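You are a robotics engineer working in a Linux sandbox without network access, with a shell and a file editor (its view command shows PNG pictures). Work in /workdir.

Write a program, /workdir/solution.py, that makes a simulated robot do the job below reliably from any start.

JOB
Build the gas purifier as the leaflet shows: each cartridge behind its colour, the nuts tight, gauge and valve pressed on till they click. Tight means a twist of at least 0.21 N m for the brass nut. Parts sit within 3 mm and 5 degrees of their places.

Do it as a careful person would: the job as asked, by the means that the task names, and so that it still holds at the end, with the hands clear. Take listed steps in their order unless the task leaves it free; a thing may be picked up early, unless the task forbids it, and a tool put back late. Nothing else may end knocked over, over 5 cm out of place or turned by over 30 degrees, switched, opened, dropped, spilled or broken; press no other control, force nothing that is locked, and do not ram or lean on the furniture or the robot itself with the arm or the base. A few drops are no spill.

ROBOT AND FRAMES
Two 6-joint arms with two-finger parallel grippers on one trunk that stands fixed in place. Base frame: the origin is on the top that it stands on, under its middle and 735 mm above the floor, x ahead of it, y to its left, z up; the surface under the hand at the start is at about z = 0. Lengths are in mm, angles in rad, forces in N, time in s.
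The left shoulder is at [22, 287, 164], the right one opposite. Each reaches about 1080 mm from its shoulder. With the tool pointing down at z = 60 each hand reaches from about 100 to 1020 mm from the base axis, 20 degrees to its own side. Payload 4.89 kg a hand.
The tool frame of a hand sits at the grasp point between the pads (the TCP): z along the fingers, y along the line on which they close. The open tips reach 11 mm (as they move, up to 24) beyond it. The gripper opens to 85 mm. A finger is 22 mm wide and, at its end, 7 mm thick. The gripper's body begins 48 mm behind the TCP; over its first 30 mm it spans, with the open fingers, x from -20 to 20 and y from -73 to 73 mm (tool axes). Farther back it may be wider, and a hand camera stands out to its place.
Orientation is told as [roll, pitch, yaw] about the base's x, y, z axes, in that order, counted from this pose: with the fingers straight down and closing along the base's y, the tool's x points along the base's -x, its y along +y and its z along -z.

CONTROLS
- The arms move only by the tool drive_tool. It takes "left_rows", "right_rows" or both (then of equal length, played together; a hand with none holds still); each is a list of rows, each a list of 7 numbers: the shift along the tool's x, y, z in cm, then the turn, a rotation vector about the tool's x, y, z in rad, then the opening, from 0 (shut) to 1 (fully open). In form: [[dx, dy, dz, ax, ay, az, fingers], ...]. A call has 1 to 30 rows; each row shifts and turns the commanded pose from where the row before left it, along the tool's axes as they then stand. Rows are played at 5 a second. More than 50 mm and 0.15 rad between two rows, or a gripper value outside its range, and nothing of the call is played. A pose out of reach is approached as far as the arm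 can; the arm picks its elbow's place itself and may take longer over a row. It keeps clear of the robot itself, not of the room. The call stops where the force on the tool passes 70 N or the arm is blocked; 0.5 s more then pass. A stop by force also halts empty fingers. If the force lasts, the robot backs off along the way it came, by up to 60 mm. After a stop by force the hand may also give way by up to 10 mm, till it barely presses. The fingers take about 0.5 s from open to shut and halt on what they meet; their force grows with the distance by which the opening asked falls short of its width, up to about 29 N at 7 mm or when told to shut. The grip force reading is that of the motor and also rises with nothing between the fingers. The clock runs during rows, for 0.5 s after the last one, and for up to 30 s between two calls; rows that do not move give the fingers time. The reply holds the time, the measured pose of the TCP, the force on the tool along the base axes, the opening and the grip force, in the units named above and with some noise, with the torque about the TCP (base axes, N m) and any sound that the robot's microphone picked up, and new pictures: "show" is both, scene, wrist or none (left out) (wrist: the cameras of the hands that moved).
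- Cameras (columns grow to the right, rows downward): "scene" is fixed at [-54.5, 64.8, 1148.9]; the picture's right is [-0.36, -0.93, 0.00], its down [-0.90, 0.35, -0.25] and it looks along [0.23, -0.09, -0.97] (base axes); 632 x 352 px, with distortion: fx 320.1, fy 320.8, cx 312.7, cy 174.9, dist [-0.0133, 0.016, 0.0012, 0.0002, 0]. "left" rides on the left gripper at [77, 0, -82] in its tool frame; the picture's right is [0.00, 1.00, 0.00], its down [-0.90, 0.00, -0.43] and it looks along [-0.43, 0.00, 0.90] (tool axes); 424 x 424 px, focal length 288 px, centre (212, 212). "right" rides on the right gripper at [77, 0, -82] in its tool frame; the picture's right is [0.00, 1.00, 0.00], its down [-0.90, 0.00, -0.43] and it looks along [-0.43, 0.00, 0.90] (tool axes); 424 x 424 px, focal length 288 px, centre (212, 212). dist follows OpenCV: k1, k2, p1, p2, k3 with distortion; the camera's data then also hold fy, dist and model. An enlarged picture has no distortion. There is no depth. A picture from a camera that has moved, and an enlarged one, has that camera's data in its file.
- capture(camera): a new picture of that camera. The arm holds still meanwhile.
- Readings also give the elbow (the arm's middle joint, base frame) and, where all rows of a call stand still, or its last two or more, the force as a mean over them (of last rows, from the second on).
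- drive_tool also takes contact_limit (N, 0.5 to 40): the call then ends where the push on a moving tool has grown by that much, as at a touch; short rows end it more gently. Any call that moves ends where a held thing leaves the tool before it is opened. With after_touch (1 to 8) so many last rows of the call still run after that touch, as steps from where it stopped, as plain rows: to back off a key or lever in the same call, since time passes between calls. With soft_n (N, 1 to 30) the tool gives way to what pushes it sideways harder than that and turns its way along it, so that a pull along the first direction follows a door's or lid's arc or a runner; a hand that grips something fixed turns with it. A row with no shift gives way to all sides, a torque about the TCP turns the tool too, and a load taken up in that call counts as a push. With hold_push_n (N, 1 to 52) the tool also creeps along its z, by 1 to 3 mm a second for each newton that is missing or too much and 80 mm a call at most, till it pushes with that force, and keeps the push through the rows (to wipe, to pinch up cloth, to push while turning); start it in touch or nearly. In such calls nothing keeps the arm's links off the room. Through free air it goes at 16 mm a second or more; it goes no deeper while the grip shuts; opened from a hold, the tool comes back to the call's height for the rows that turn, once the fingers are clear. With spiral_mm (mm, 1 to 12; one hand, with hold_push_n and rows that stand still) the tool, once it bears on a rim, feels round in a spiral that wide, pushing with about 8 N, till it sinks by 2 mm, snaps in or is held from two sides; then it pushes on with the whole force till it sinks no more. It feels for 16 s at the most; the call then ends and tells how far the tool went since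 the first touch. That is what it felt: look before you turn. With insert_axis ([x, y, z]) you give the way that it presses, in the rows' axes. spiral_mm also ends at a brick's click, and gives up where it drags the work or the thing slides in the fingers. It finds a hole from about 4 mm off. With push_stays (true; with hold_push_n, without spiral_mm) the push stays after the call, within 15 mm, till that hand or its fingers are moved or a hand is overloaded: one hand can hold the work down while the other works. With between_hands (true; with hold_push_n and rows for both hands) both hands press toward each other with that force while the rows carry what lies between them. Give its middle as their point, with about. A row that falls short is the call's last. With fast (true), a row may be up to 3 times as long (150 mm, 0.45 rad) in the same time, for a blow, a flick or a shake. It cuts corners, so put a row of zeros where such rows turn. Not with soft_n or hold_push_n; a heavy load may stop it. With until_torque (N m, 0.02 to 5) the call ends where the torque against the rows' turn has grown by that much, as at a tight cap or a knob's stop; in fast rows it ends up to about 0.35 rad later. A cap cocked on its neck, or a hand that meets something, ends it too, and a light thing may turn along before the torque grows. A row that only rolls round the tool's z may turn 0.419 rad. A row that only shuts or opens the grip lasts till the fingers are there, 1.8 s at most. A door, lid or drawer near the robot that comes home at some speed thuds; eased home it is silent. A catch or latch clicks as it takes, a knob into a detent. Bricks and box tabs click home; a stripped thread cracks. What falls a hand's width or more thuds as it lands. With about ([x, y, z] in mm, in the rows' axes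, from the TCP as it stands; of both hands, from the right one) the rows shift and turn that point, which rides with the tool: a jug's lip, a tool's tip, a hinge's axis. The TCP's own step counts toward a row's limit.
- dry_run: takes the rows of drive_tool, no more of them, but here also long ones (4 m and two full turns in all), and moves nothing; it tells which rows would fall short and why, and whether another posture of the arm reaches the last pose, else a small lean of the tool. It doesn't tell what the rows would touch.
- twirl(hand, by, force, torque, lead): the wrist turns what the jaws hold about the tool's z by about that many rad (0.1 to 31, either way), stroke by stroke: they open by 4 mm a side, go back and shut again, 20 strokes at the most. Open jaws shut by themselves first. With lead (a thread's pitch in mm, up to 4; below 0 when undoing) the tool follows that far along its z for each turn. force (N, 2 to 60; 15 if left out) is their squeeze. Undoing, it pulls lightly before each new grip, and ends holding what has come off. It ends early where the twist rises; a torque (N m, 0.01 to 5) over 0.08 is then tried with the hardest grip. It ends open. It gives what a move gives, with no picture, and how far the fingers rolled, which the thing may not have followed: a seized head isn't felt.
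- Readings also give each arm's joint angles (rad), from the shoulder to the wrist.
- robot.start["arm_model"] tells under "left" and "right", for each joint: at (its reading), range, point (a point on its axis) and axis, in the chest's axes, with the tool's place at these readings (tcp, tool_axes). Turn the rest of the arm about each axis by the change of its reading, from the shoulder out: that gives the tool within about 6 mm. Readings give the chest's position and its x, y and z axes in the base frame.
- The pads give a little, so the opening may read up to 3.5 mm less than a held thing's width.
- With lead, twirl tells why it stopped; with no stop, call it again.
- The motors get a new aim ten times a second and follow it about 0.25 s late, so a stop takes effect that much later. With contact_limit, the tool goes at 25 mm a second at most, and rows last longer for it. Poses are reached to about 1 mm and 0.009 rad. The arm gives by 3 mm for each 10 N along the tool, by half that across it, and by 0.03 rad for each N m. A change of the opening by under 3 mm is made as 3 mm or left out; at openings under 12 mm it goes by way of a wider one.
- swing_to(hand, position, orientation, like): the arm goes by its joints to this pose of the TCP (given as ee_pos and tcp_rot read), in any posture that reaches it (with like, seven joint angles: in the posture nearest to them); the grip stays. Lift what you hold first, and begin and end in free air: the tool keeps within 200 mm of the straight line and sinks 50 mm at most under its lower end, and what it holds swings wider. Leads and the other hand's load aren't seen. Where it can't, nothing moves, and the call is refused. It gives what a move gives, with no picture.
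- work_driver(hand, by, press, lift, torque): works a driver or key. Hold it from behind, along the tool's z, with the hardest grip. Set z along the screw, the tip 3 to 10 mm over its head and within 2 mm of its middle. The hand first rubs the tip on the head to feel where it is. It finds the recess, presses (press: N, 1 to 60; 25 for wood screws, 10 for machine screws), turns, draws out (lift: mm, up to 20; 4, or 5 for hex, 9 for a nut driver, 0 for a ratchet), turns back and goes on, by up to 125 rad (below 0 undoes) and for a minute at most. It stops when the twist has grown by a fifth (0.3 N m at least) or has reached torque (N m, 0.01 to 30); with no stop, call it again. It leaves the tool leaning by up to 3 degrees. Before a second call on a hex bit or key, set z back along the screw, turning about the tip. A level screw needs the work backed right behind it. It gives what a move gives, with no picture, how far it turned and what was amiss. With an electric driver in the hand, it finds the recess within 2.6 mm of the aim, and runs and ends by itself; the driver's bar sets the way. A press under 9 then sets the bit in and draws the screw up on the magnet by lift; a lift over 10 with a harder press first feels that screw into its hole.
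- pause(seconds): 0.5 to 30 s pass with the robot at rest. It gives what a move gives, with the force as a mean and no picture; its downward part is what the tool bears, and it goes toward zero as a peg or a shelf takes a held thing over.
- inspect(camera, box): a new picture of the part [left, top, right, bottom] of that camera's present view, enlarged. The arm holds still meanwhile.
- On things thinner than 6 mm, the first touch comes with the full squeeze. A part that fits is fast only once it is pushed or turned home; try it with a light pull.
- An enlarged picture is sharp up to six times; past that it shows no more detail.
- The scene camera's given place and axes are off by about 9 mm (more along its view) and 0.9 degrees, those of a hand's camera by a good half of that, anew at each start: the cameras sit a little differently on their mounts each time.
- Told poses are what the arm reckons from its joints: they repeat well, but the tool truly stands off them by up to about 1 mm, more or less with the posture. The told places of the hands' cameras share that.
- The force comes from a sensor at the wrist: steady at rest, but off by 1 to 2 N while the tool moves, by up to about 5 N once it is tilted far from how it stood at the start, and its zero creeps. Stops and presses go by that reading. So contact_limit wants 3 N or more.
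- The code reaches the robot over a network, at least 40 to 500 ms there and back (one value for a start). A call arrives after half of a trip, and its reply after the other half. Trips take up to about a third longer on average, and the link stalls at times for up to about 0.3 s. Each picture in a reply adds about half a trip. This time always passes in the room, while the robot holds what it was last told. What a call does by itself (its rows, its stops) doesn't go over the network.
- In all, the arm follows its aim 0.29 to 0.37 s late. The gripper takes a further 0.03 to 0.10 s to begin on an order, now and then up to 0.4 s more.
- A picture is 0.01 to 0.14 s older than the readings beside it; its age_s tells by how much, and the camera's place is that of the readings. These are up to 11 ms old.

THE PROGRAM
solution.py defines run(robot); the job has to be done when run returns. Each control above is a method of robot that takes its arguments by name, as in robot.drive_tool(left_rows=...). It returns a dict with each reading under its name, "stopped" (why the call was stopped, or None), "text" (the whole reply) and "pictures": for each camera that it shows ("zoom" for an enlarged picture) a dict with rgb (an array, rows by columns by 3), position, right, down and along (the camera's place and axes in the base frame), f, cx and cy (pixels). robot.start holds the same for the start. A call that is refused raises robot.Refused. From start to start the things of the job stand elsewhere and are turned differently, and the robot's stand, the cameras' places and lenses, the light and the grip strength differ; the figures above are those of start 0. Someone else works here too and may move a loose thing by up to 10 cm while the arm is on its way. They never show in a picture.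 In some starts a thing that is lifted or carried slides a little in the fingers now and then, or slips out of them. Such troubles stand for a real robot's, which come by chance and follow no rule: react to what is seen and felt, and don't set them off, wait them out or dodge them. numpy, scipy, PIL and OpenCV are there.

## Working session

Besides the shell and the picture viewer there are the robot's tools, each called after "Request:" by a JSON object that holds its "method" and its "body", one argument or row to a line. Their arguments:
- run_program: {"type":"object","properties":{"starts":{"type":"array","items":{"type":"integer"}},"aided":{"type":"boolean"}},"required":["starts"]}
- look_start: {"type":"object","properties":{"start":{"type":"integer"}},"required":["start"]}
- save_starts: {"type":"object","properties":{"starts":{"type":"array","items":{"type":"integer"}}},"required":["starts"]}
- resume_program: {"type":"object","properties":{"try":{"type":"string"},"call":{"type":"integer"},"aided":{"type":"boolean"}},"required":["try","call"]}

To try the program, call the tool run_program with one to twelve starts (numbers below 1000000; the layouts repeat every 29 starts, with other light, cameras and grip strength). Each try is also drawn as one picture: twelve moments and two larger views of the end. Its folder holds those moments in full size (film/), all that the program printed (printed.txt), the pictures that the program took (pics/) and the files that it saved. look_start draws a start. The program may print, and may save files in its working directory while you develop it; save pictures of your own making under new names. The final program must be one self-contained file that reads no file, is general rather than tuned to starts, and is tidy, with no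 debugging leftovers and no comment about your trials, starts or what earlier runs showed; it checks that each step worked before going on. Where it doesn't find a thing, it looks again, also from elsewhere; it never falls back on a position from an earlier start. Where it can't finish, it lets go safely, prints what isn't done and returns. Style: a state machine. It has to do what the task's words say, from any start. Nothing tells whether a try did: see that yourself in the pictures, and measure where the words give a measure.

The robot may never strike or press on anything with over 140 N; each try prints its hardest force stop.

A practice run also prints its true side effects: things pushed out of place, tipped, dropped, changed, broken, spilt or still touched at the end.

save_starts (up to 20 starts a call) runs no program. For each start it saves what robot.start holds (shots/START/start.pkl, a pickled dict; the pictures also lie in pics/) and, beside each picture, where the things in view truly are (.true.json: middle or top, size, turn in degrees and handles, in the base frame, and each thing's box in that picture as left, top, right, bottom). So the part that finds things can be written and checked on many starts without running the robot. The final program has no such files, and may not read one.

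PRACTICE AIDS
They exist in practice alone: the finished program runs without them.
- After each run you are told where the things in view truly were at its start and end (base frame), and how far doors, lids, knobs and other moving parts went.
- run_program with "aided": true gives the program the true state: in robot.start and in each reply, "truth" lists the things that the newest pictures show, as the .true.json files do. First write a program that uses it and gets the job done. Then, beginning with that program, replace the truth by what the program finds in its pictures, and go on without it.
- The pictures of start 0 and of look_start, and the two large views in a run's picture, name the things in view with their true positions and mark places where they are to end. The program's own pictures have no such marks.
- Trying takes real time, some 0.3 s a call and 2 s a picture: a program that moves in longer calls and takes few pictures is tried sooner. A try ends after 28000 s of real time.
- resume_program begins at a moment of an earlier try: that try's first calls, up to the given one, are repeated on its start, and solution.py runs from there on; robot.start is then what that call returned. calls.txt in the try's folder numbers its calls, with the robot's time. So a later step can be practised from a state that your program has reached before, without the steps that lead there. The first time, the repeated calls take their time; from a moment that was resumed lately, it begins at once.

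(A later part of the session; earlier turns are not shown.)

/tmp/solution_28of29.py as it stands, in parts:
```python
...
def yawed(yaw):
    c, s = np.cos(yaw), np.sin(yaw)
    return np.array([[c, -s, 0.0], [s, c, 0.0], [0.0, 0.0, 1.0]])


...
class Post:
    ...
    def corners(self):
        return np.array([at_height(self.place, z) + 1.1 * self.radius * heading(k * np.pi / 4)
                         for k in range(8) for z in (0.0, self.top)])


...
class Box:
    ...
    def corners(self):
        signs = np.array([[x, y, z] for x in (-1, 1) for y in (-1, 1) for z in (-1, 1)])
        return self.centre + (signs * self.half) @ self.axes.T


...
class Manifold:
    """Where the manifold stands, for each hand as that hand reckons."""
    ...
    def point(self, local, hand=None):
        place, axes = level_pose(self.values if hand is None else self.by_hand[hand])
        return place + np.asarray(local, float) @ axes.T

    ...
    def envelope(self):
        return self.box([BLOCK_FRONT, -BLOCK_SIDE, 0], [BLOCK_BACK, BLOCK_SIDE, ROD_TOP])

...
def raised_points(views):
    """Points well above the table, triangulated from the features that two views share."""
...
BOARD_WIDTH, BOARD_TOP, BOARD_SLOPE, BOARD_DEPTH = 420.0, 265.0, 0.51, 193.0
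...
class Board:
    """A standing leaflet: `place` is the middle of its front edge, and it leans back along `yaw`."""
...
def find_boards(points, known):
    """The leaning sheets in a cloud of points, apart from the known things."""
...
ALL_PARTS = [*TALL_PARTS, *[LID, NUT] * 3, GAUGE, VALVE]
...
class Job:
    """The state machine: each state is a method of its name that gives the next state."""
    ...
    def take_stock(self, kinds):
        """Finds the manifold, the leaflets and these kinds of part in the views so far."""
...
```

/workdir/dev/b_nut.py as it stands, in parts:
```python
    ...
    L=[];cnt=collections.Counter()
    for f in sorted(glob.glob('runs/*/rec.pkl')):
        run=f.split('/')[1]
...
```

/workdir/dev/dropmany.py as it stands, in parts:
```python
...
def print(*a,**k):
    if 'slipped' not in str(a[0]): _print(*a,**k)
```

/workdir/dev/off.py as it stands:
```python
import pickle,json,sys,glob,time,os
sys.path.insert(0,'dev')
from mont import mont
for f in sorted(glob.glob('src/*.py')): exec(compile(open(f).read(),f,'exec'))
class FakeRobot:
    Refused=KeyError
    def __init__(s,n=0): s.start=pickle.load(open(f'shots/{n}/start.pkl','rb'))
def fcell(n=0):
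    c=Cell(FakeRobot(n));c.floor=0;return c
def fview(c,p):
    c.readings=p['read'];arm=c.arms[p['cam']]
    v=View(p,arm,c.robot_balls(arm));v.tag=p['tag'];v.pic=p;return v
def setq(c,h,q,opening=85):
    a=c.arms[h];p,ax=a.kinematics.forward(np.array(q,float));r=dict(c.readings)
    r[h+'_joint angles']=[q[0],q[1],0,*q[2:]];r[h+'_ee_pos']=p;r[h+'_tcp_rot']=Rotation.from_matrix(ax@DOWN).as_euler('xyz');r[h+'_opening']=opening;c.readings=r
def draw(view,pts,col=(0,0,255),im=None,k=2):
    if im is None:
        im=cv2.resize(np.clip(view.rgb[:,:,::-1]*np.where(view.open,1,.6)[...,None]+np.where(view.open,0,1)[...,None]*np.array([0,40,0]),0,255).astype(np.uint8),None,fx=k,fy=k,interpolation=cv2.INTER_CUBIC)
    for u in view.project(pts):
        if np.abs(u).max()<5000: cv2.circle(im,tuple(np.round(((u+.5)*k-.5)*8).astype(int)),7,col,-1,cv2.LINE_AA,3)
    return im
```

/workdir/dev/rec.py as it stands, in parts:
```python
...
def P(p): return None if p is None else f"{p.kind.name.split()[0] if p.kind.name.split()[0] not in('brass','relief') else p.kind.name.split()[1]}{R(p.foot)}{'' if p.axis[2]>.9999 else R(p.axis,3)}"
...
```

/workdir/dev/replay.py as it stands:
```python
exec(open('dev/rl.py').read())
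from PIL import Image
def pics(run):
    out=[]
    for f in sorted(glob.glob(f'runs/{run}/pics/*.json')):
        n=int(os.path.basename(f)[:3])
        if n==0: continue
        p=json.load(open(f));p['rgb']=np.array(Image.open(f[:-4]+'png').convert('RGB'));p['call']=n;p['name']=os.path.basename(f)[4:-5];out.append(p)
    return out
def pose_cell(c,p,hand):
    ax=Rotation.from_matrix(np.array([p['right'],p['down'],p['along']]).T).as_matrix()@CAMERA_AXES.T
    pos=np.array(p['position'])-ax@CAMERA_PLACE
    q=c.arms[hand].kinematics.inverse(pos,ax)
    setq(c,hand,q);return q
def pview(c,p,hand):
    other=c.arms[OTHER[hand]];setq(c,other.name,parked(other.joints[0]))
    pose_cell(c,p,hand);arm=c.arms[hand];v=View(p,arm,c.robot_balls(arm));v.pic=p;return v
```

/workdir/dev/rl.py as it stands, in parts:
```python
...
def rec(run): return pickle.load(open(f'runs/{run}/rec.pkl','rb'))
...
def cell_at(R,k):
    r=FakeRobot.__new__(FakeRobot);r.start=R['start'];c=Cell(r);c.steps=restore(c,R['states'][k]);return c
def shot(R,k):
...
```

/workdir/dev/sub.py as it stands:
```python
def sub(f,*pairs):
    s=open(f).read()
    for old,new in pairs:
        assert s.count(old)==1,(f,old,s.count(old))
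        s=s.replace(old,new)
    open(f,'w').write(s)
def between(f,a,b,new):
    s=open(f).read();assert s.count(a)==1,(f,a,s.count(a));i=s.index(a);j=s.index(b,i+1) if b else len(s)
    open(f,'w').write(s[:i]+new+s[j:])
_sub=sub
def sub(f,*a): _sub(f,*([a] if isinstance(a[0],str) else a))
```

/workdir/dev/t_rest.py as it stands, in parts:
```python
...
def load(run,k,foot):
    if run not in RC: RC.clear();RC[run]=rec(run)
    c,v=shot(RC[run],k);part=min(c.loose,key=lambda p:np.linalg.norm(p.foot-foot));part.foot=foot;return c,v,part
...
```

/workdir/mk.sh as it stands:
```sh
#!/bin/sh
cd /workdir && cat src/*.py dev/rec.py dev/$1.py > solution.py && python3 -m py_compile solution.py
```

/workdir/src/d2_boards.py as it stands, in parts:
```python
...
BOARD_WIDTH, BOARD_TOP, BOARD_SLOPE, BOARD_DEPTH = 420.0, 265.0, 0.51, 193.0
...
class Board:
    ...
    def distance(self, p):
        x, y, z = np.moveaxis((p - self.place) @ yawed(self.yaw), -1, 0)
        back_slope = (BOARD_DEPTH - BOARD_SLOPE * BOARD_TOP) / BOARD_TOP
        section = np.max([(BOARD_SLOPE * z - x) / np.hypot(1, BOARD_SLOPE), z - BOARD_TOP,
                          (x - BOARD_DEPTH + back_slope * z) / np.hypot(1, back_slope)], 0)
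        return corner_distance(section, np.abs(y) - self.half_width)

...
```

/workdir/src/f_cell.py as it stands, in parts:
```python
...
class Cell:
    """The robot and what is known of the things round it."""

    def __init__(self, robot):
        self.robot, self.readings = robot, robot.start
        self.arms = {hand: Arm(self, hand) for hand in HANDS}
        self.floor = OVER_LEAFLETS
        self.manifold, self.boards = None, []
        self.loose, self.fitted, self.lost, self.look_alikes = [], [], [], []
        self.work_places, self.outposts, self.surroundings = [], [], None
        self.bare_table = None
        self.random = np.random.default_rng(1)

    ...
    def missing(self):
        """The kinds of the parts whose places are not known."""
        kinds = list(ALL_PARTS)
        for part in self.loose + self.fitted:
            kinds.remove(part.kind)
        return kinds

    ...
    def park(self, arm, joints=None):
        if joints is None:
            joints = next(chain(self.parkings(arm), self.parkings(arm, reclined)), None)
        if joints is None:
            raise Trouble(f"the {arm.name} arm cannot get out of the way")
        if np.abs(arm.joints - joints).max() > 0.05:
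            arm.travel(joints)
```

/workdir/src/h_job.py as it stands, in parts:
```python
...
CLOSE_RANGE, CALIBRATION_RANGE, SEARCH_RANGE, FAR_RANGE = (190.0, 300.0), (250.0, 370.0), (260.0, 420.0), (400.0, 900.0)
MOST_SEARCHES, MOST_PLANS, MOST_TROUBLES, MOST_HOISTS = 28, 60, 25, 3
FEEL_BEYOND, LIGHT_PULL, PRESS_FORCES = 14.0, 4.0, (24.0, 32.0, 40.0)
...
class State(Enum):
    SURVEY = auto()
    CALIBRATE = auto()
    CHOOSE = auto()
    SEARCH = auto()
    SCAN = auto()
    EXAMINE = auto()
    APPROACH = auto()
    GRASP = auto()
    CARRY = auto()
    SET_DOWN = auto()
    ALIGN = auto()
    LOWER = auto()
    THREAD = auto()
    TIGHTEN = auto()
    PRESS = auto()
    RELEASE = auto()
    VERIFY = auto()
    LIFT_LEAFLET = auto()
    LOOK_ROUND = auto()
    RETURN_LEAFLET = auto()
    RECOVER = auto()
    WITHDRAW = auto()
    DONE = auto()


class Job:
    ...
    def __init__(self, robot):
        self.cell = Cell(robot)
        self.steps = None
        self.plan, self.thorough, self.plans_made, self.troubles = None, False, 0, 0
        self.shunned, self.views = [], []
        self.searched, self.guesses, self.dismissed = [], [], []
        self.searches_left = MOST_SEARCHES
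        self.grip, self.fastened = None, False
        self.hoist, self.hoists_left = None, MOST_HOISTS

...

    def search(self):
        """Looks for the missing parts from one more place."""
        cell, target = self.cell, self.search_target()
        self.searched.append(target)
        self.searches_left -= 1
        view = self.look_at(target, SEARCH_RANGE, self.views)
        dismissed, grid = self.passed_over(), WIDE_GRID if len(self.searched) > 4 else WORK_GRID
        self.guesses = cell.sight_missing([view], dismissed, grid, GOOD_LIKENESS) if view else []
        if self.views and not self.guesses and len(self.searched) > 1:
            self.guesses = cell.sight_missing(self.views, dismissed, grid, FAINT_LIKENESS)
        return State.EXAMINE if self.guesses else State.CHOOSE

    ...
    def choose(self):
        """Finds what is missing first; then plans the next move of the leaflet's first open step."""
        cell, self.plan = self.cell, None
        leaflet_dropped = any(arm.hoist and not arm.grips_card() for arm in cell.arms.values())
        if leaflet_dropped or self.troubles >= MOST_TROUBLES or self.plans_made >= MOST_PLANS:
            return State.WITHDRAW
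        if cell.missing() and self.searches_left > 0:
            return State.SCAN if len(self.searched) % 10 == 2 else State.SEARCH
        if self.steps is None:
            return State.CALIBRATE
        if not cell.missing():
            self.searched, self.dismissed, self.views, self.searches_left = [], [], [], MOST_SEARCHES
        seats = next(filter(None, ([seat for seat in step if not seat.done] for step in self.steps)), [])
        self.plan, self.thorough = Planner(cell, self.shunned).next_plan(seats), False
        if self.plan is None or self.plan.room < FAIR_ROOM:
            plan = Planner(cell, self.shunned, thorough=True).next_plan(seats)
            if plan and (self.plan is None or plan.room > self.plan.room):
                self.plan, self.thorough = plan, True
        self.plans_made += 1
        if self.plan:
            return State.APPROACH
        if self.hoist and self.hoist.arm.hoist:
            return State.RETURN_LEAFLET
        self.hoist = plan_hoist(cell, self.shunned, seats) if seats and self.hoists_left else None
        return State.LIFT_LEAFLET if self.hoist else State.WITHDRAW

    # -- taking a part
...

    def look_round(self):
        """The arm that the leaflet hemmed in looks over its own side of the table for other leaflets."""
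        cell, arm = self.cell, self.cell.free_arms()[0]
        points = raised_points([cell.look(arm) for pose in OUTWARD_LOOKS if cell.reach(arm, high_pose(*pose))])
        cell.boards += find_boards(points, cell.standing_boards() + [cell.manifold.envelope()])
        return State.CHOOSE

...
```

View /workdir/v/b.png

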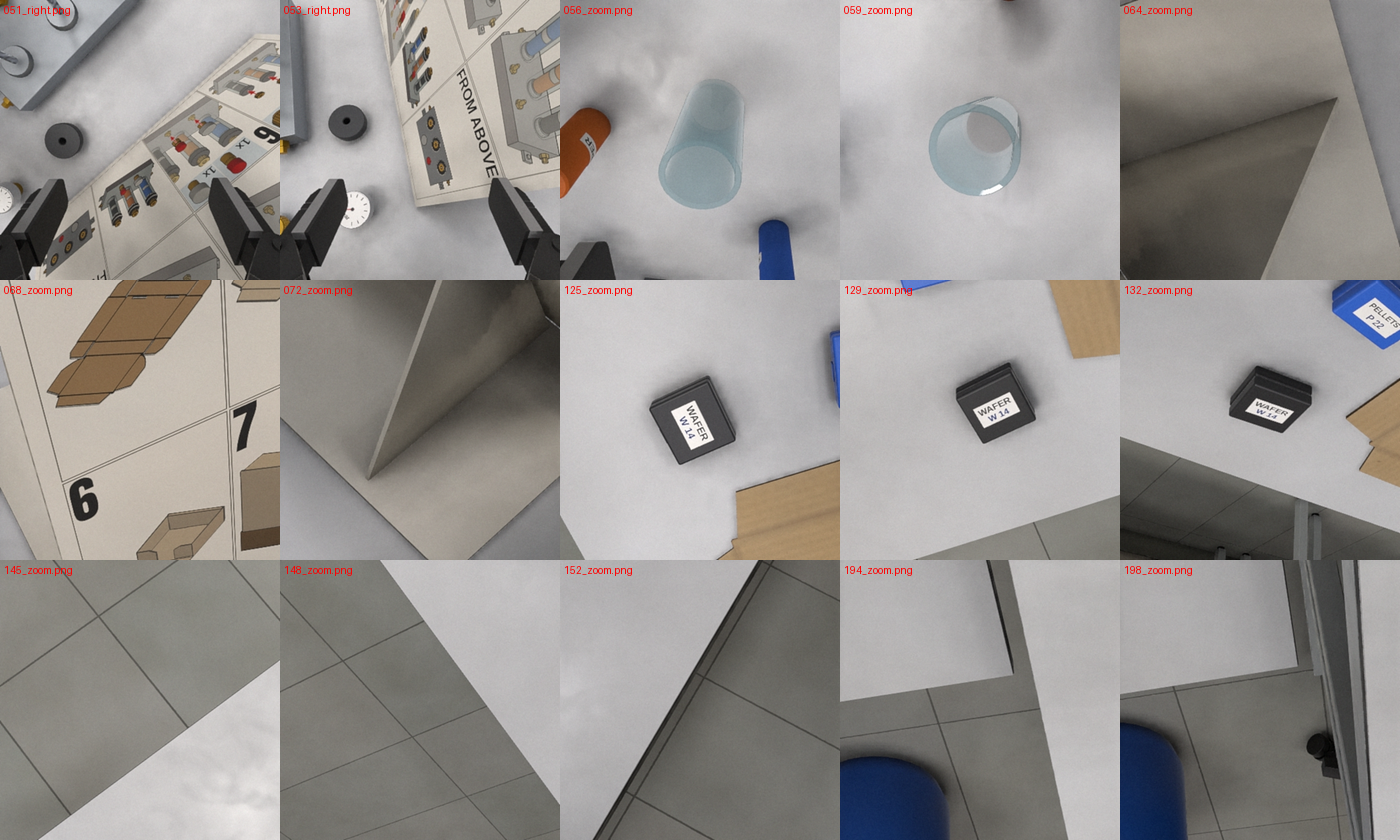

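View /workdir/v/a.png

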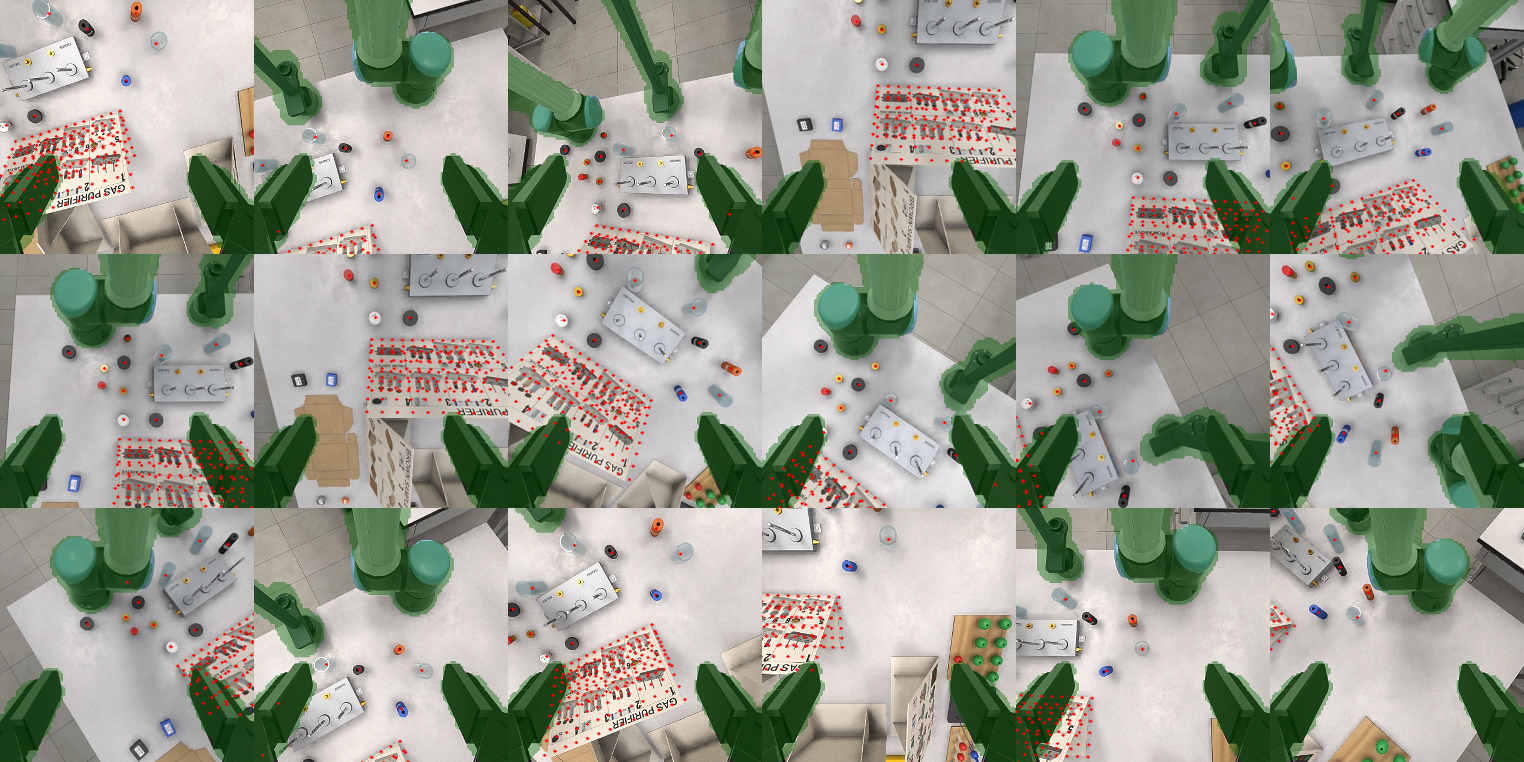

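```bash
cd /workdir && cat src/d2_boards.py; sed -n '/^class Board/,/^class [A-Z]/p' src/b_space.py
```

```text
# ---------------------------------------------------------------- leaflets

def features(view):
    if "features" not in view.cache:
        grey = cv2.cvtColor(np.clip(view.tones() * 220, 0, 255).astype(np.uint8), cv2.COLOR_RGB2GRAY)
        keys, descriptors = cv2.SIFT_create(contrastThreshold=0.015, sigma=1.2).detectAndCompute(
            grey, view.open.astype(np.uint8))
        rays = unit(view.rays(np.array([key.pt for key in keys]).reshape(-1, 2) - 0.25))
        view.cache["features"] = rays.astype(np.float32), descriptors
    return view.cache["features"]


def raised_points(views):
    """Points well above the table, triangulated from the features that two views share."""
    points = [np.zeros((0, 3))]
    for k, first in enumerate(views):
        for second in views[:k]:
            base = (second.place - first.place).astype(np.float32)
            (rays_a, marks_a), (rays_b, marks_b) = features(first), features(second)
            if np.linalg.norm(base) < 60 or min(len(rays_a), len(rays_b)) < 2:
                continue
            cosine = rays_a @ rays_b.T
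            sine2 = np.maximum(1 - cosine ** 2, 1e-6)
            depth_a = ((rays_a @ base)[:, None] - cosine * (rays_b @ base)) / sine2
            z = float(first.place[2]) + depth_a * rays_a[:, 2:]
            off_plane = np.abs(unit(np.cross(base, rays_a)).astype(np.float32) @ rays_b.T)
            possible = (off_plane < 0.03) & (sine2 > 0.01) & (depth_a > 80) & (z > -30) & (z < 330)
            unlike = np.sqrt(np.maximum(dot(marks_a, marks_a)[:, None] - 2 * marks_a @ marks_b.T
                                        + dot(marks_b, marks_b), 0))
            unlike = np.where(possible, unlike, 420.0)
            best, next_best = np.partition(unlike, 1, axis=1)[:, :2].T
            match = unlike.argmin(1)
            good = (best < 0.75 * next_best) & (unlike.argmin(0)[match] == np.arange(len(match)))
            points.append(first.place + depth_a[good, match[good]][:, None] * rays_a[good])
    points = np.vstack(points)
    return points[(points[:, 2] > 15) & (np.hypot(points[:, 0], points[:, 1]) < 1400)]


BOARD_WIDTH, BOARD_TOP, BOARD_SLOPE, BOARD_DEPTH = 420.0, 265.0, 0.51, 193.0


@dataclass(eq=False)
class Board:
    """A standing leaflet: `place` is the middle of its front edge, and it leans back along `yaw`."""
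    place: np.ndarray
    yaw: float
    half_width: float

    def distance(self, p):
        x, y, z = np.moveaxis((p - self.place) @ yawed(self.yaw), -1, 0)
        back_slope = (BOARD_DEPTH - BOARD_SLOPE * BOARD_TOP) / BOARD_TOP
        section = np.max([(BOARD_SLOPE * z - x) / np.hypot(1, BOARD_SLOPE), z - BOARD_TOP,
                          (x - BOARD_DEPTH + back_slope * z) / np.hypot(1, back_slope)], 0)
        return corner_distance(section, np.abs(y) - self.half_width)

    def corners(self):
        section = [(0.0, 0.0), (BOARD_SLOPE * BOARD_TOP, BOARD_TOP), (BOARD_DEPTH, 0.0)]
        local = [[x, side * self.half_width, z] for x, z in section for side in (-1, 1)]
        return self.place + np.array(local) @ yawed(self.yaw).T

    def balls(self):
        """Its card and its base plate."""
        front, top, back = self.corners().reshape(3, 2, 3)
        lines = [*np.linspace(front, top, 9), *np.linspace(front, back, 6)[1:]]
        return np.vstack([balls_along(*line, 18.0, 13) for line in lines])

    def pinch(self, aside, slant, way):
        """A pose of the tool that pinches the card's top edge, `aside` of its middle and slanted along it."""
        frame = yawed(self.yaw)
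        down = -unit(frame @ [BOARD_SLOPE, 0.0, 1.0])
        y, z = way * np.cross(down, frame[:, 1]), np.cos(slant) * down + np.sin(slant) * frame[:, 1]
        edge = self.place + frame @ [BOARD_SLOPE * BOARD_TOP, aside, BOARD_TOP]
        return edge + 8 * down, np.column_stack([np.cross(y, z), y, z])


def find_boards(points, known):
    """The leaning sheets in a cloud of points, apart from the known things."""
    boards = []
    for thing in known:
        points = points[thing.distance(points) > 20]
    while len(points) > 30 and len(boards) < 3:
        most, best = 0, None
        for yaw in np.radians(np.arange(0, 360, 2)):
            x, y, z = (points @ yawed(yaw)).T
            counts, xs, ys = np.histogram2d(x - BOARD_SLOPE * z, y, (500, 150), [[-1500, 1500]] * 2,
                                            weights=np.minimum(z / 100, 1))
            counts = ndimage.uniform_filter(counts, (3, 21), mode="constant") * 63
            i, j = np.unravel_index(counts.argmax(), counts.shape)
            if counts[i, j] > most:
                most, best = counts[i, j], (yaw, xs[i] + 3, ys[j] + 10)
        if most < 25:
            break
        yaw, front, middle = best
        for _ in range(4):
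            x, y, z = (points @ yawed(yaw)).T
            on = (np.abs(x - BOARD_SLOPE * z - front) < 12) & (np.abs(y - middle) < 235) & (z < BOARD_TOP + 15)
            slope = np.polyfit(y[on], (x - BOARD_SLOPE * z)[on], 1)[0]
            yaw -= slope
            x, y, z = (points[on] @ yawed(yaw)).T
            front, (low, high) = np.median(x - BOARD_SLOPE * z), np.percentile(y, [0.7, 99.3])
            middle = (low + high) / 2
        unseen = max(0.0, BOARD_WIDTH - 35 - (high - low)) / 2
        board = Board(yawed(yaw) @ [front, middle, 0.0], yaw, BOARD_WIDTH / 2 + 4 + unseen)
        patches = np.unique(np.column_stack([y, z]) // 40, axis=0, return_counts=True)[1]
        spine = board.place + np.linspace([95.0, -190.0, 50.0], [95.0, 190.0, 50.0], 12) @ yawed(yaw).T
        if (z > 130).sum() < 30 or (patches > 1).sum() < 12 or any(b.distance(spine).min() < 0 for b in boards):
            break
        boards.append(board)
        points = points[(board.distance(points) > 40) & ~on]
    return boards
```

```bash
cd /workdir && cat > dev/t_419b.py <<'E'
exec(open('dev/replay.py').read())
R=rec('047_start419');P=pics('046_start419')
rng=np.random.default_rng(0)
r=FakeRobot.__new__(FakeRobot);r.start=R['start'];r.Refused=KeyError
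j=Job(r);c=j.cell;j.views=[]
def bs(B): return [(np.round(b.place[:2]).tolist(),round(float(b.yaw),2),round(b.half_width)) for b in B]
for a,b in ((0,6),(6,13),(13,18)):
    j.views+=[pview(c,p,p['name']) for p in P[a:b]]
    j.take_stock(())
    pts=raised_points(j.views);print(len(pts),bs(c.boards))
    from collections import Counter
    C=Counter()
    for k in range(25):
        q=pts[rng.random(len(pts))<0.95];q=q+rng.normal(0,0.5,q.shape)
        B=find_boards(q,[c.manifold.envelope()]);C[len(B)]+=1
        if len(B)!=1 or abs(B[0].place[0]-483)>15 or B[0].half_width>230: print('   ',bs(B))
    print(C)
pickle.dump(pts,open('/tmp/pts419.pkl','wb'))
im=np.full((900,900,3),255,np.uint8)
for x,y,z in pts: cv2.circle(im,(int(450-y*.5),int(750-x*.5)),2,(int(255-z*.75),0,int(z*.75)),-1)
for b in c.boards:
    k=b.corners()[[0,1,5,4]];cv2.polylines(im,[np.column_stack([450-k[:,1]*.5,750-k[:,0]*.5]).astype(np.int32)],True,(0,160,0))
cv2.imwrite('v/a.png',im)
E
python3 dev/t_419b.py
```

```text
808 [([480.0, -109.0], 6.25, 214)]
Counter({1: 25})
4139 [([482.0, -108.0], 6.26, 214)]
Counter({1: 25})
6641 [([484.0, -102.0], 6.25, 214)]
    [([484.0, -102.0], 6.25, 214), ([186.0, 51.0], 0.04, 214)]
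    [([484.0, -102.0], 6.25, 214), ([186.0, 51.0], 0.04, 214)]
    [([484.0, -102.0], 6.25, 214), ([186.0, 48.0], 0.05, 214)]
    [([483.0, -102.0], 6.25, 214), ([186.0, 51.0], 0.04, 214)]
    [([484.0, -102.0], 6.25, 214), ([186.0, 48.0], 0.04, 214)]
    [([484.0, -102.0], 6.25, 214), ([187.0, 46.0], 0.04, 214)]
    [([484.0, -102.0], 6.25, 214), ([186.0, 49.0], 0.04, 214)]
Counter({1: 18, 2: 7})
```

```bash
cd /workdir && cat > dev/t_419c.py <<'E'
exec(open('dev/replay.py').read())
pts=pickle.load(open('/tmp/pts419.pkl','rb'))
def face(pts,b,tol=12):
    x,y,z=((pts-b.place)@yawed(b.yaw)).T
    on=(np.abs(x-BOARD_SLOPE*z)<tol)&(np.abs(y)<235)&(z<280)
    im=np.full((300,480,3),255,np.uint8)
    for yy,zz in zip(y[on],z[on]): cv2.circle(im,(int(240-yy),int(290-zz)),1,(0,0,200),-1)
    return im,on
a,on=face(pts,Board(np.array([186.,51,0]),.04,214));b,on2=face(pts,Board(np.array([484.,-102,0]),6.25,214))
print(on.sum(),on2.sum())
top=cv2.imread('v/a.png')[100:800,100:800]
cv2.imwrite('v/a.png',np.hstack([top,np.vstack([a,b,np.zeros((100,480,3),np.uint8)])]))
E
python3 dev/t_419c.py
```

```text
200 3517
```

View /workdir/v/a.png

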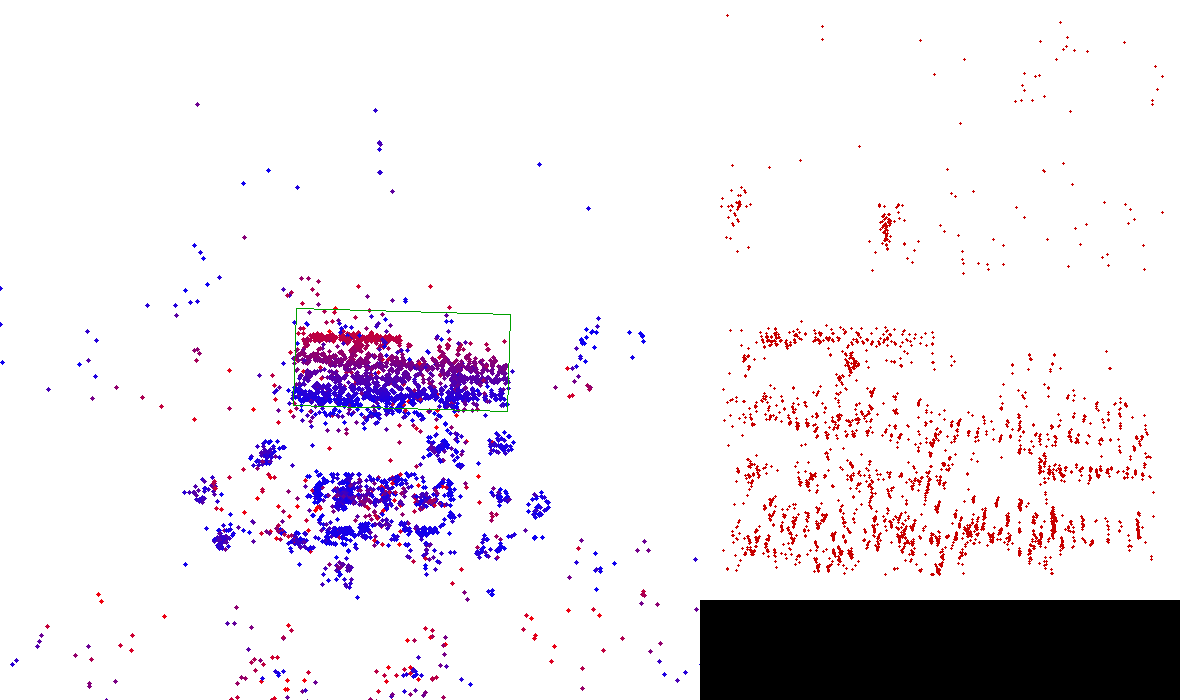

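```bash
cd /workdir && ls runs/*/rec.pkl | wc -l; ls runs/*/rec.pkl | cut -d/ -f2 | cut -d_ -f1 | sort | uniq -c | tr '\n' ' '; cat > dev/t_clouds.py <<'E'
exec(open('dev/rl.py').read())
cv2.setNumThreads(1)
part=int(sys.argv[1]);runs=[f.split('/')[1] for f in sorted(glob.glob('runs/*/rec.pkl')) if int(f.split('/')[1][:3])>=34][part::2]
out={}
for run in runs:
    try:
        R=rec(run);S=R['shots'];c=cell_at(R,0)
    except Exception as e: print(run,'skip',repr(e)[:60]);continue
    def views(tag):
        V=[]
        for p in S:
            if p['tag']==tag:
                p=dict(p);p['rgb']=cv2.imdecode(p['rgb'],1);V.append(fview(c,p))
        return V
    V=views('survey')[:18];L=views('look_round')
    if len(V)<8: continue
    out[run]=dict(man=c.manifold.values,boards=R['states'][0]['boards'],clouds=[raised_points(V[:6]),raised_points(V)],round=raised_points(L) if L else None)
pickle.dump(out,open(f'/tmp/clouds{part}.pkl','wb'));print(len(out))
E
export OMP_NUM_THREADS=1 OPENBLAS_NUM_THREADS=1; (timeout 560 python3 dev/t_clouds.py 0 & timeout 560 python3 dev/t_clouds.py 1; wait) 2>&1 | tail
```

```text
117
      2 023       9 024      10 026      10 028       8 030      10 031       6 032      10 034       1 035       1 036      10 037       8 039       1 040      10 041      10 042      10 043       1 047 31
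31
```

```bash
cd /workdir && cat > dev/t_clouds2.py <<'E'
exec(open('dev/rl.py').read())
import inspect as _i
D={**pickle.load(open('/tmp/clouds0.pkl','rb')),**pickle.load(open('/tmp/clouds1.pkl','rb'))}
D['046_start419']=dict(man=np.array([304.5,-69.55,0.]),boards=[dict(place=np.array([484.,-102,0]))],clouds=[pickle.load(open('/tmp/pts419.pkl','rb'))],round=None)
src=open('src/d2_boards.py').read();src=src[src.index('def find_boards'):]
src=src.replace("        if (z > 130).sum()","        STAT(board,points,(z>130).sum(),(patches>1).sum(),spine)\n        if (z > 130).sum()")
rows=[]
def STAT(b,pts,high,pat,spine):
    x,y,z=((pts-b.place)@yawed(b.yaw)).T;off=np.abs(x-BOARD_SLOPE*z);w=(np.abs(y)<b.half_width)&(z>130)&(z<280)
    rows.append((cur,k,np.round(b.place[:2]).tolist(),round(float(b.yaw),2),int(high),int(pat),int((w&(off<6)).sum()),int((w&(off>12)&(off<48)).sum()),round(float(env.distance(spine).min()))))
exec(src)
for cur,d in D.items():
    env=Manifold(d['man']).envelope()
    for k,pts in enumerate(d['clouds']): B=find_boards(pts,[env])
    if d['round'] is not None: k=2;find_boards(d['round'],B+[env])
real=[r for r in rows if np.linalg.norm(np.array(r[2])-D[r[0]]['boards'][0]['place'][:2])<150 and r[1]<2 and r[4]>=30 and r[5]>=12]
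print(len(real),'real: least high',sorted(r[4] for r in real)[:6],'patches',sorted(r[5] for r in real)[:6],'on/off',np.round(sorted(r[6]/max(r[7],1) for r in real)[:8],1),'gap',sorted(r[8] for r in real)[:4])
for r in rows:
    if r not in real and (r[4]>=18 and r[5]>=8): print(*r,'ACC' if r[4]>=30 and r[5]>=12 else '')
E
python3 dev/t_clouds2.py
```

```text
116 real: least high [31, 32, 33, 35, 36, 42] patches [21, 23, 25, 26, 28, 28] on/off [1.2 1.5 1.6 2.  2.  2.2 2.3 2.3] gap [169, 170, 170, 171]
037_start217 1 [234.0, -161.0] 0.57 21 12 15 47 -50 
041_start228 1 [387.0, 116.0] 3.25 29 16 14 62 -38 
042_start229 1 [107.0, 14.0] 6.14 18 8 8 23 2 
042_start284 2 [305.0, 751.0] 3.91 81 22 70 15 288 ACC
042_start342 2 [309.0, 746.0] 3.9 96 22 87 11 282 ACC
043_start284 2 [226.0, 829.0] 3.93 928 62 808 66 397 ACC
043_start342 2 [226.0, 830.0] 3.93 960 64 846 63 397 ACC
034_start207 1 [368.0, 141.0] 4.31 21 18 10 19 42 
037_start210 0 [484.0, -80.0] 0.02 19 37 6 4 231 
037_start210 1 [433.0, -208.0] 2.49 19 13 9 22 -3 
037_start216 1 [178.0, 48.0] 6.27 19 11 13 37 -50 
039_start222 1 [222.0, 71.0] 5.76 21 17 15 29 -50 
041_start250 1 [360.0, 183.0] 3.32 18 9 9 19 -44 
042_start226 2 [288.0, 770.0] 3.89 131 27 114 11 315 ACC
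042_start313 2 [286.0, 768.0] 3.93 187 30 162 25 312 ACC
043_start226 2 [226.0, 832.0] 3.93 1151 65 1027 80 399 ACC
043_start226 2 [283.0, 859.0] 3.95 21 15 14 22 391 
043_start313 2 [223.0, 833.0] 3.93 1087 66 959 94 402 ACC
047_start419 1 [182.0, 81.0] 0.01 24 11 13 44 -50 
046_start419 0 [187.0, 51.0] 0.05 28 16 18 48 -50 
```

```bash
cd /workdir && python3 - <<'E'
exec(open('dev/sub.py').read())
sub('src/d2_boards.py',
('''def find_boards(points, known):''','''def shows_sheet(board, points):
    """Whether many points lie on the board's face, all over it, and stand out from the scatter round it."""
    x, y, z = ((points - board.place) @ yawed(board.yaw)).T
    off, within = np.abs(x - BOARD_SLOPE * z), (np.abs(y) < board.half_width) & (z < BOARD_TOP + 15)
    patches = np.unique(np.column_stack([y, z])[within & (off < 12)] // 40, axis=0, return_counts=True)[1]
    on, near, scattered = np.histogram(off[within & (z > 130)], [0, 6, 12, 48])[0]
    return on + near >= 30 and (patches > 1).sum() >= 12 and on > 0.8 * scattered


def find_boards(points, known):'''),
('''        patches = np.unique(np.column_stack([y, z]) // 40, axis=0, return_counts=True)[1]
        spine''','''        spine'''),
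('''        if (z > 130).sum() < 30 or (patches > 1).sum() < 12 or any(b.distance(spine).min() < 0 for b in boards):
''','''        if not shows_sheet(board, points) or any(thing.distance(spine).min() < 0 for thing in known + boards):
'''))
sub('src/f_cell.py',
('''    def __init__(self, robot):
        self.robot, self.readings = robot, robot.start
''','''    def __init__(self, robot, readings):
        self.robot, self.readings = robot, readings
'''))
sub('src/h_job.py',
('MOST_SEARCHES, MOST_PLANS, MOST_TROUBLES, MOST_HOISTS = 28, 60, 25, 3','MOST_SEARCHES, MOST_PLANS, MOST_TROUBLES, MOST_HOISTS, MOST_RESTARTS = 28, 60, 25, 3, 2'),
('''    CHOOSE = auto()
''','''    START_OVER = auto()
    CHOOSE = auto()
'''),
('''        self.cell = Cell(robot)
        self.steps = None
''','''        self.cell = Cell(robot, robot.start)
        self.steps, self.restarts_left = None, MOST_RESTARTS
'''),
('''    def search(self):
''','''    def start_over(self):
        """With nothing fitted yet and no way on, forgets all that was seen, for a new survey from other places."""
        self.restarts_left -= 1
        self.troubles += 1
        for arm in self.cell.arms.values():
            self.cell.park(arm)
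        self.cell, self.steps = Cell(self.cell.robot, self.cell.readings), None
        self.shunned, self.searched, self.dismissed, self.searches_left = [], [], [], MOST_SEARCHES
        return State.SURVEY

    def search(self):
'''),
('''        if self.steps is None:
            return State.CALIBRATE
''','''        may_start_over = self.restarts_left > 0 and not cell.fitted
        if self.steps is None:
            return State.START_OVER if cell.missing() and may_start_over else State.CALIBRATE
'''),
('''        return State.LIFT_LEAFLET if self.hoist else State.WITHDRAW
''','''        if self.hoist:
            return State.LIFT_LEAFLET
        return State.START_OVER if may_start_over else State.WITHDRAW
'''))
E
sed -i 's/Cell(FakeRobot(n))/(lambda r:Cell(r,r.start))(FakeRobot(n))/' dev/off.py; sed -i 's/c=Cell(r);/c=Cell(r,r.start);/' dev/rl.py
python3 dev/lint.py | grep -v __init__; awk 'length>120{print FILENAME": "FNR}' src/*.py
cat > dev/t_clouds3.py <<'E'
exec(open('dev/rl.py').read())
from collections import Counter
D={**pickle.load(open('/tmp/clouds0.pkl','rb')),**pickle.load(open('/tmp/clouds1.pkl','rb'))}
old=open('/tmp/src_bak_6/d2_boards.py').read();exec(old[old.index('def find_boards'):].replace('def find_boards','def old_boards'))
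C=Counter()
for run,d in D.items():
    env=Manifold(d['man']).envelope()
    for k,pts in enumerate(d['clouds']):
        a,b=old_boards(pts,[env]),find_boards(pts,[env]);C[k,len(a),len(b)]+=1
        if len(a)!=len(b): print(run,k,len(a),len(b))
    if d['round'] is not None: C[2,len(old_boards(d['round'],a+[env])),len(find_boards(d['round'],b+[env]))]+=1
print(C)
pts=pickle.load(open('/tmp/pts419.pkl','rb'));env=Manifold(np.array([304.5,-69.55,0.])).envelope();rng=np.random.default_rng(0);C=Counter()
for k in range(25):
    q=pts[rng.random(len(pts))<0.95];q=q+rng.normal(0,0.5,q.shape);C[len(old_boards(q,[env])),len(find_boards(q,[env]))]+=1
print('419 old,new',C)
E
python3 dev/t_clouds3.py
```

```text
DUP [] 2872 lines
Counter({(1, 1, 1): 62, (0, 1, 1): 53, (0, 0, 0): 9, (2, 1, 1): 8})
419 old,new Counter({(1, 1): 20, (2, 1): 5})
```

```bash
cd /workdir && cat > dev/phantom.py <<'E'
_ts=Job.take_stock;_fb=find_boards;INJECT=[None]
def find_boards(points,known):
    B=_fb(points,known)
    if INJECT[0] is not None: B=B+[Board(INJECT[0].point([-118,120,0])*[1,1,0],INJECT[0].yaw+0.04,214.0)]
    return B
def _take(j,kinds):
    INJECT[0]=j.cell.manifold if kinds is ALL_PARTS and j.restarts_left==MOST_RESTARTS else None
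    _ts(j,kinds);INJECT[0]=None
Job.take_stock=_take
E
./mk.sh phantom; echo $?
```

```text
0
```

Request:
{"method": "run_program", "body": {
  "starts": [419,402,427],
  "aided": true
}}

```text
start 419: the program ran to its end; ended at 2003 s after 744 calls; force stops 0; side effects: none; picture: runs/048_start419/film.png
truly, at the start (base frame, mm): drying cartridge middle [391.0, 167.0, 42.0], turned -35.0 degrees; column sleeve middle [186.0, -168.0, 50.0], turned -21.0 degrees; column lid middle [162.0, -501.0, 11.0], turned 107.0 degrees; oxygen cartridge middle [222.0, 253.0, 42.0], turned 70.0 degrees; column sleeve middle [149.0, 18.0, 50.0], turned -119.0 degrees; column lid middle [408.0, -187.0, 11.0], turned 107.0 degrees; carbon cartridge middle [215.0, 104.0, 42.0], turned 64.0 degrees; column sleeve middle [318.0, 285.0, 50.0], turned -19.0 degrees; column lid middle [203.0, -299.0, 11.0], turned -116.0 degrees; brass nut middle [305.0, -302.0, 9.0], turned 60.0 degrees; brass nut middle [223.0, -371.0, 9.0], turned -105.0 degrees; pressure gauge middle [407.0, -302.0, 18.0], turned -56.0 degrees; relief valve middle [286.0, -377.0, 20.0], turned -105.0 degrees; purifier leaflet middle [576.0, -109.0, 133.0], turned -91.0 degrees
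truly, at the end (base frame, mm): drying cartridge middle [305.0, 10.0, 80.0], turned -50.0 degrees; column sleeve middle [304.0, 10.0, 80.0], turned -6.0 degrees; column lid middle [304.0, -150.0, 133.0], turned 2.0 degrees; oxygen cartridge middle [304.0, -69.0, 80.0], turned 55.0 degrees; column sleeve middle [303.0, -151.0, 80.0], turned -74.0 degrees; column lid middle [303.0, 9.0, 133.0], turned 122.0 degrees; carbon cartridge middle [304.0, -149.0, 80.0], turned 18.0 degrees; column sleeve middle [304.0, -70.0, 80.0], turned -19.0 degrees; column lid middle [304.0, -69.0, 133.0], turned -101.0 degrees; brass nut middle [304.0, 10.0, 152.0], turned 24.0 degrees; brass nut middle [304.0, -150.0, 152.0], turned -173.0 degrees; brass nut middle [304.0, -70.0, 152.0], turned -112.0 degrees; pressure gauge middle [240.0, -30.0, 53.0], turned -55.0 degrees; relief valve middle [240.0, -110.0, 55.0], turned -120.0 degrees
truly, parts that move: brown sample box lid flap turns from 90 (shut) to 0 (open) degrees: 0 at the start, 0 to 0 on the way, 0 at the end; brown sample box right lid wing turns from 90 (shut) to 0 (open) degrees: 0 at the start, 0 to 0 on the way, 0 at the end
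The purifier is built.

start 402: the program ran to its end; ended at 2139 s after 766 calls; force stops 0; side effects: none; picture: runs/048_start402/film.png
truly, at the start (base frame, mm): drying cartridge middle [345.0, 135.0, 42.0], turned -52.0 degrees; column sleeve middle [85.0, 175.0, 50.0], turned 69.0 degrees; column lid middle [118.0, -92.0, 11.0], turned 72.0 degrees; oxygen cartridge middle [324.0, 286.0, 42.0], turned 137.0 degrees; column sleeve middle [154.0, 8.0, 50.0], turned -149.0 degrees; column lid middle [46.0, -252.0, 11.0], turned -32.0 degrees; carbon cartridge middle [280.0, 209.0, 42.0], turned -105.0 degrees; column sleeve middle [156.0, 153.0, 50.0], turned 93.0 degrees; column lid middle [485.0, -452.0, 11.0], turned -31.0 degrees; brass nut middle [173.0, -236.0, 9.0], turned -63.0 degrees; brass nut middle [226.0, -321.0, 9.0], turned -139.0 degrees; brass nut middle [225.0, -423.0, 9.0], turned -122.0 degrees; pressure gauge middle [323.0, -327.0, 18.0], turned -70.0 degrees; relief valve middle [467.0, -320.0, 20.0], turned -71.0 degrees; purifier leaflet middle [566.0, -20.0, 133.0], turned -94.0 degrees
truly, at the end (base frame, mm): drying cartridge middle [303.0, 10.0, 80.0], turned -67.0 degrees; column sleeve middle [304.0, -151.0, 80.0], turned 39.0 degrees; column lid middle [304.0, -70.0, 133.0], turned 57.0 degrees; oxygen cartridge middle [303.0, -71.0, 80.0], turned 107.0 degrees; column sleeve middle [304.0, -70.0, 80.0], turned -119.0 degrees; column lid middle [304.0, 10.0, 133.0], turned -78.0 degrees; carbon cartridge middle [304.0, -150.0, 80.0], turned -135.0 degrees; column sleeve middle [304.0, 11.0, 80.0], turned 122.0 degrees; column lid middle [304.0, -150.0, 133.0], turned 28.0 degrees; brass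 nut middle [304.0, -70.0, 152.0], turned -81.0 degrees; brass nut middle [304.0, -150.0, 152.0], turned 172.0 degrees; brass nut middle [304.0, 10.0, 152.0], turned -109.0 degrees; pressure gauge middle [240.0, -30.0, 53.0], turned -55.0 degrees; relief valve middle [240.0, -110.0, 55.0], turned -56.0 degrees
truly, parts that move: brown sample box right lid wing turns from 90 (shut) to 0 (open) degrees: 0 at the start, 0 to 0 on the way, 0 at the end; brown sample box lid flap turns from 90 (shut) to 0 (open) degrees: 0 at the start, 0 to 0 on the way, 0 at the end; brown sample box left lid wing turns from 90 (shut) to 0 (open) degrees: 0 at the start, 0 to 0 on the way, 0 at the end
The purifier is built.

start 427: the program ran to its end; ended at 2297 s after 785 calls; force stops 0; side effects: none; picture: runs/048_start427/film.png
truly, at the start (base frame, mm): drying cartridge middle [304.0, 373.0, 42.0], turned -94.0 degrees; column sleeve middle [422.0, 249.0, 50.0], turned 162.0 degrees; column lid middle [147.0, -256.0, 11.0], turned 165.0 degrees; oxygen cartridge middle [297.0, 597.0, 42.0], turned -112.0 degrees; column sleeve middle [164.0, 234.0, 50.0], turned 15.0 degrees; column lid middle [147.0, 106.0, 11.0], turned -86.0 degrees; carbon cartridge middle [213.0, 352.0, 42.0], turned -106.0 degrees; column sleeve middle [374.0, 449.0, 50.0], turned 150.0 degrees; column lid middle [357.0, -320.0, 11.0], turned -48.0 degrees; brass nut middle [161.0, -24.0, 9.0], turned -115.0 degrees; brass nut middle [339.0, -77.0, 9.0], turned 5.0 degrees; brass nut middle [202.0, -106.0, 9.0], turned -52.0 degrees; pressure gauge middle [293.0, -141.0, 18.0], turned -78.0 degrees; relief valve middle [405.0, -63.0, 20.0], turned -117.0 degrees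; purifier leaflet middle [585.0, 157.0, 133.0], turned -86.0 degrees; pellet case middle [620.0, -270.0, 9.0], turned -8.0 degrees
truly, at the end (base frame, mm): drying cartridge middle [304.0, 210.0, 80.0], turned -95.0 degrees; column sleeve middle [304.0, 211.0, 80.0], turned 162.0 degrees; column lid middle [304.0, 130.0, 133.0], turned 150.0 degrees; oxygen cartridge middle [304.0, 130.0, 80.0], turned -22.0 degrees; column sleeve middle [304.0, 130.0, 80.0], turned 45.0 degrees; column lid middle [304.0, 210.0, 133.0], turned -41.0 degrees; carbon cartridge middle [304.0, 49.0, 80.0], turned -104.0 degrees; column sleeve middle [304.0, 50.0, 80.0], turned -90.0 degrees; column lid middle [304.0, 50.0, 133.0], turned 65.0 degrees; brass nut middle [304.0, 210.0, 152.0], turned 143.0 degrees; brass nut middle [304.0, 130.0, 152.0], turned -7.0 degrees; brass nut middle [304.0, 50.0, 152.0], turned -84.0 degrees; pressure gauge middle [240.0, 170.0, 53.0], turned -102.0 degrees; relief valve middle [240.0, 90.0, 55.0], turned -118.0 degrees
truly, parts that move: brown sample box lid flap turns from 90 (shut) to 0 (open) degrees: 0 at the start, 0 to 0 on the way, 0 at the end; brown sample box right lid wing turns from 90 (shut) to 0 (open) degrees: 0 at the start, 0 to 0 on the way, 0 at the end; brown sample box lid turns from 90 (shut) to 0 (open) degrees: 0 at the start, 0 to 0 on the way, 0 at the end; brown sample box left lid wing turns from 90 (shut) to 0 (open) degrees: 0 at the start, 0 to 0 on the way, 0 at the end
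examine: the right arm finds no free way
search: the right arm falls short of its aim
search: the right arm falls short of its aim
search: the right arm falls short of its aim
The purifier is built.
```

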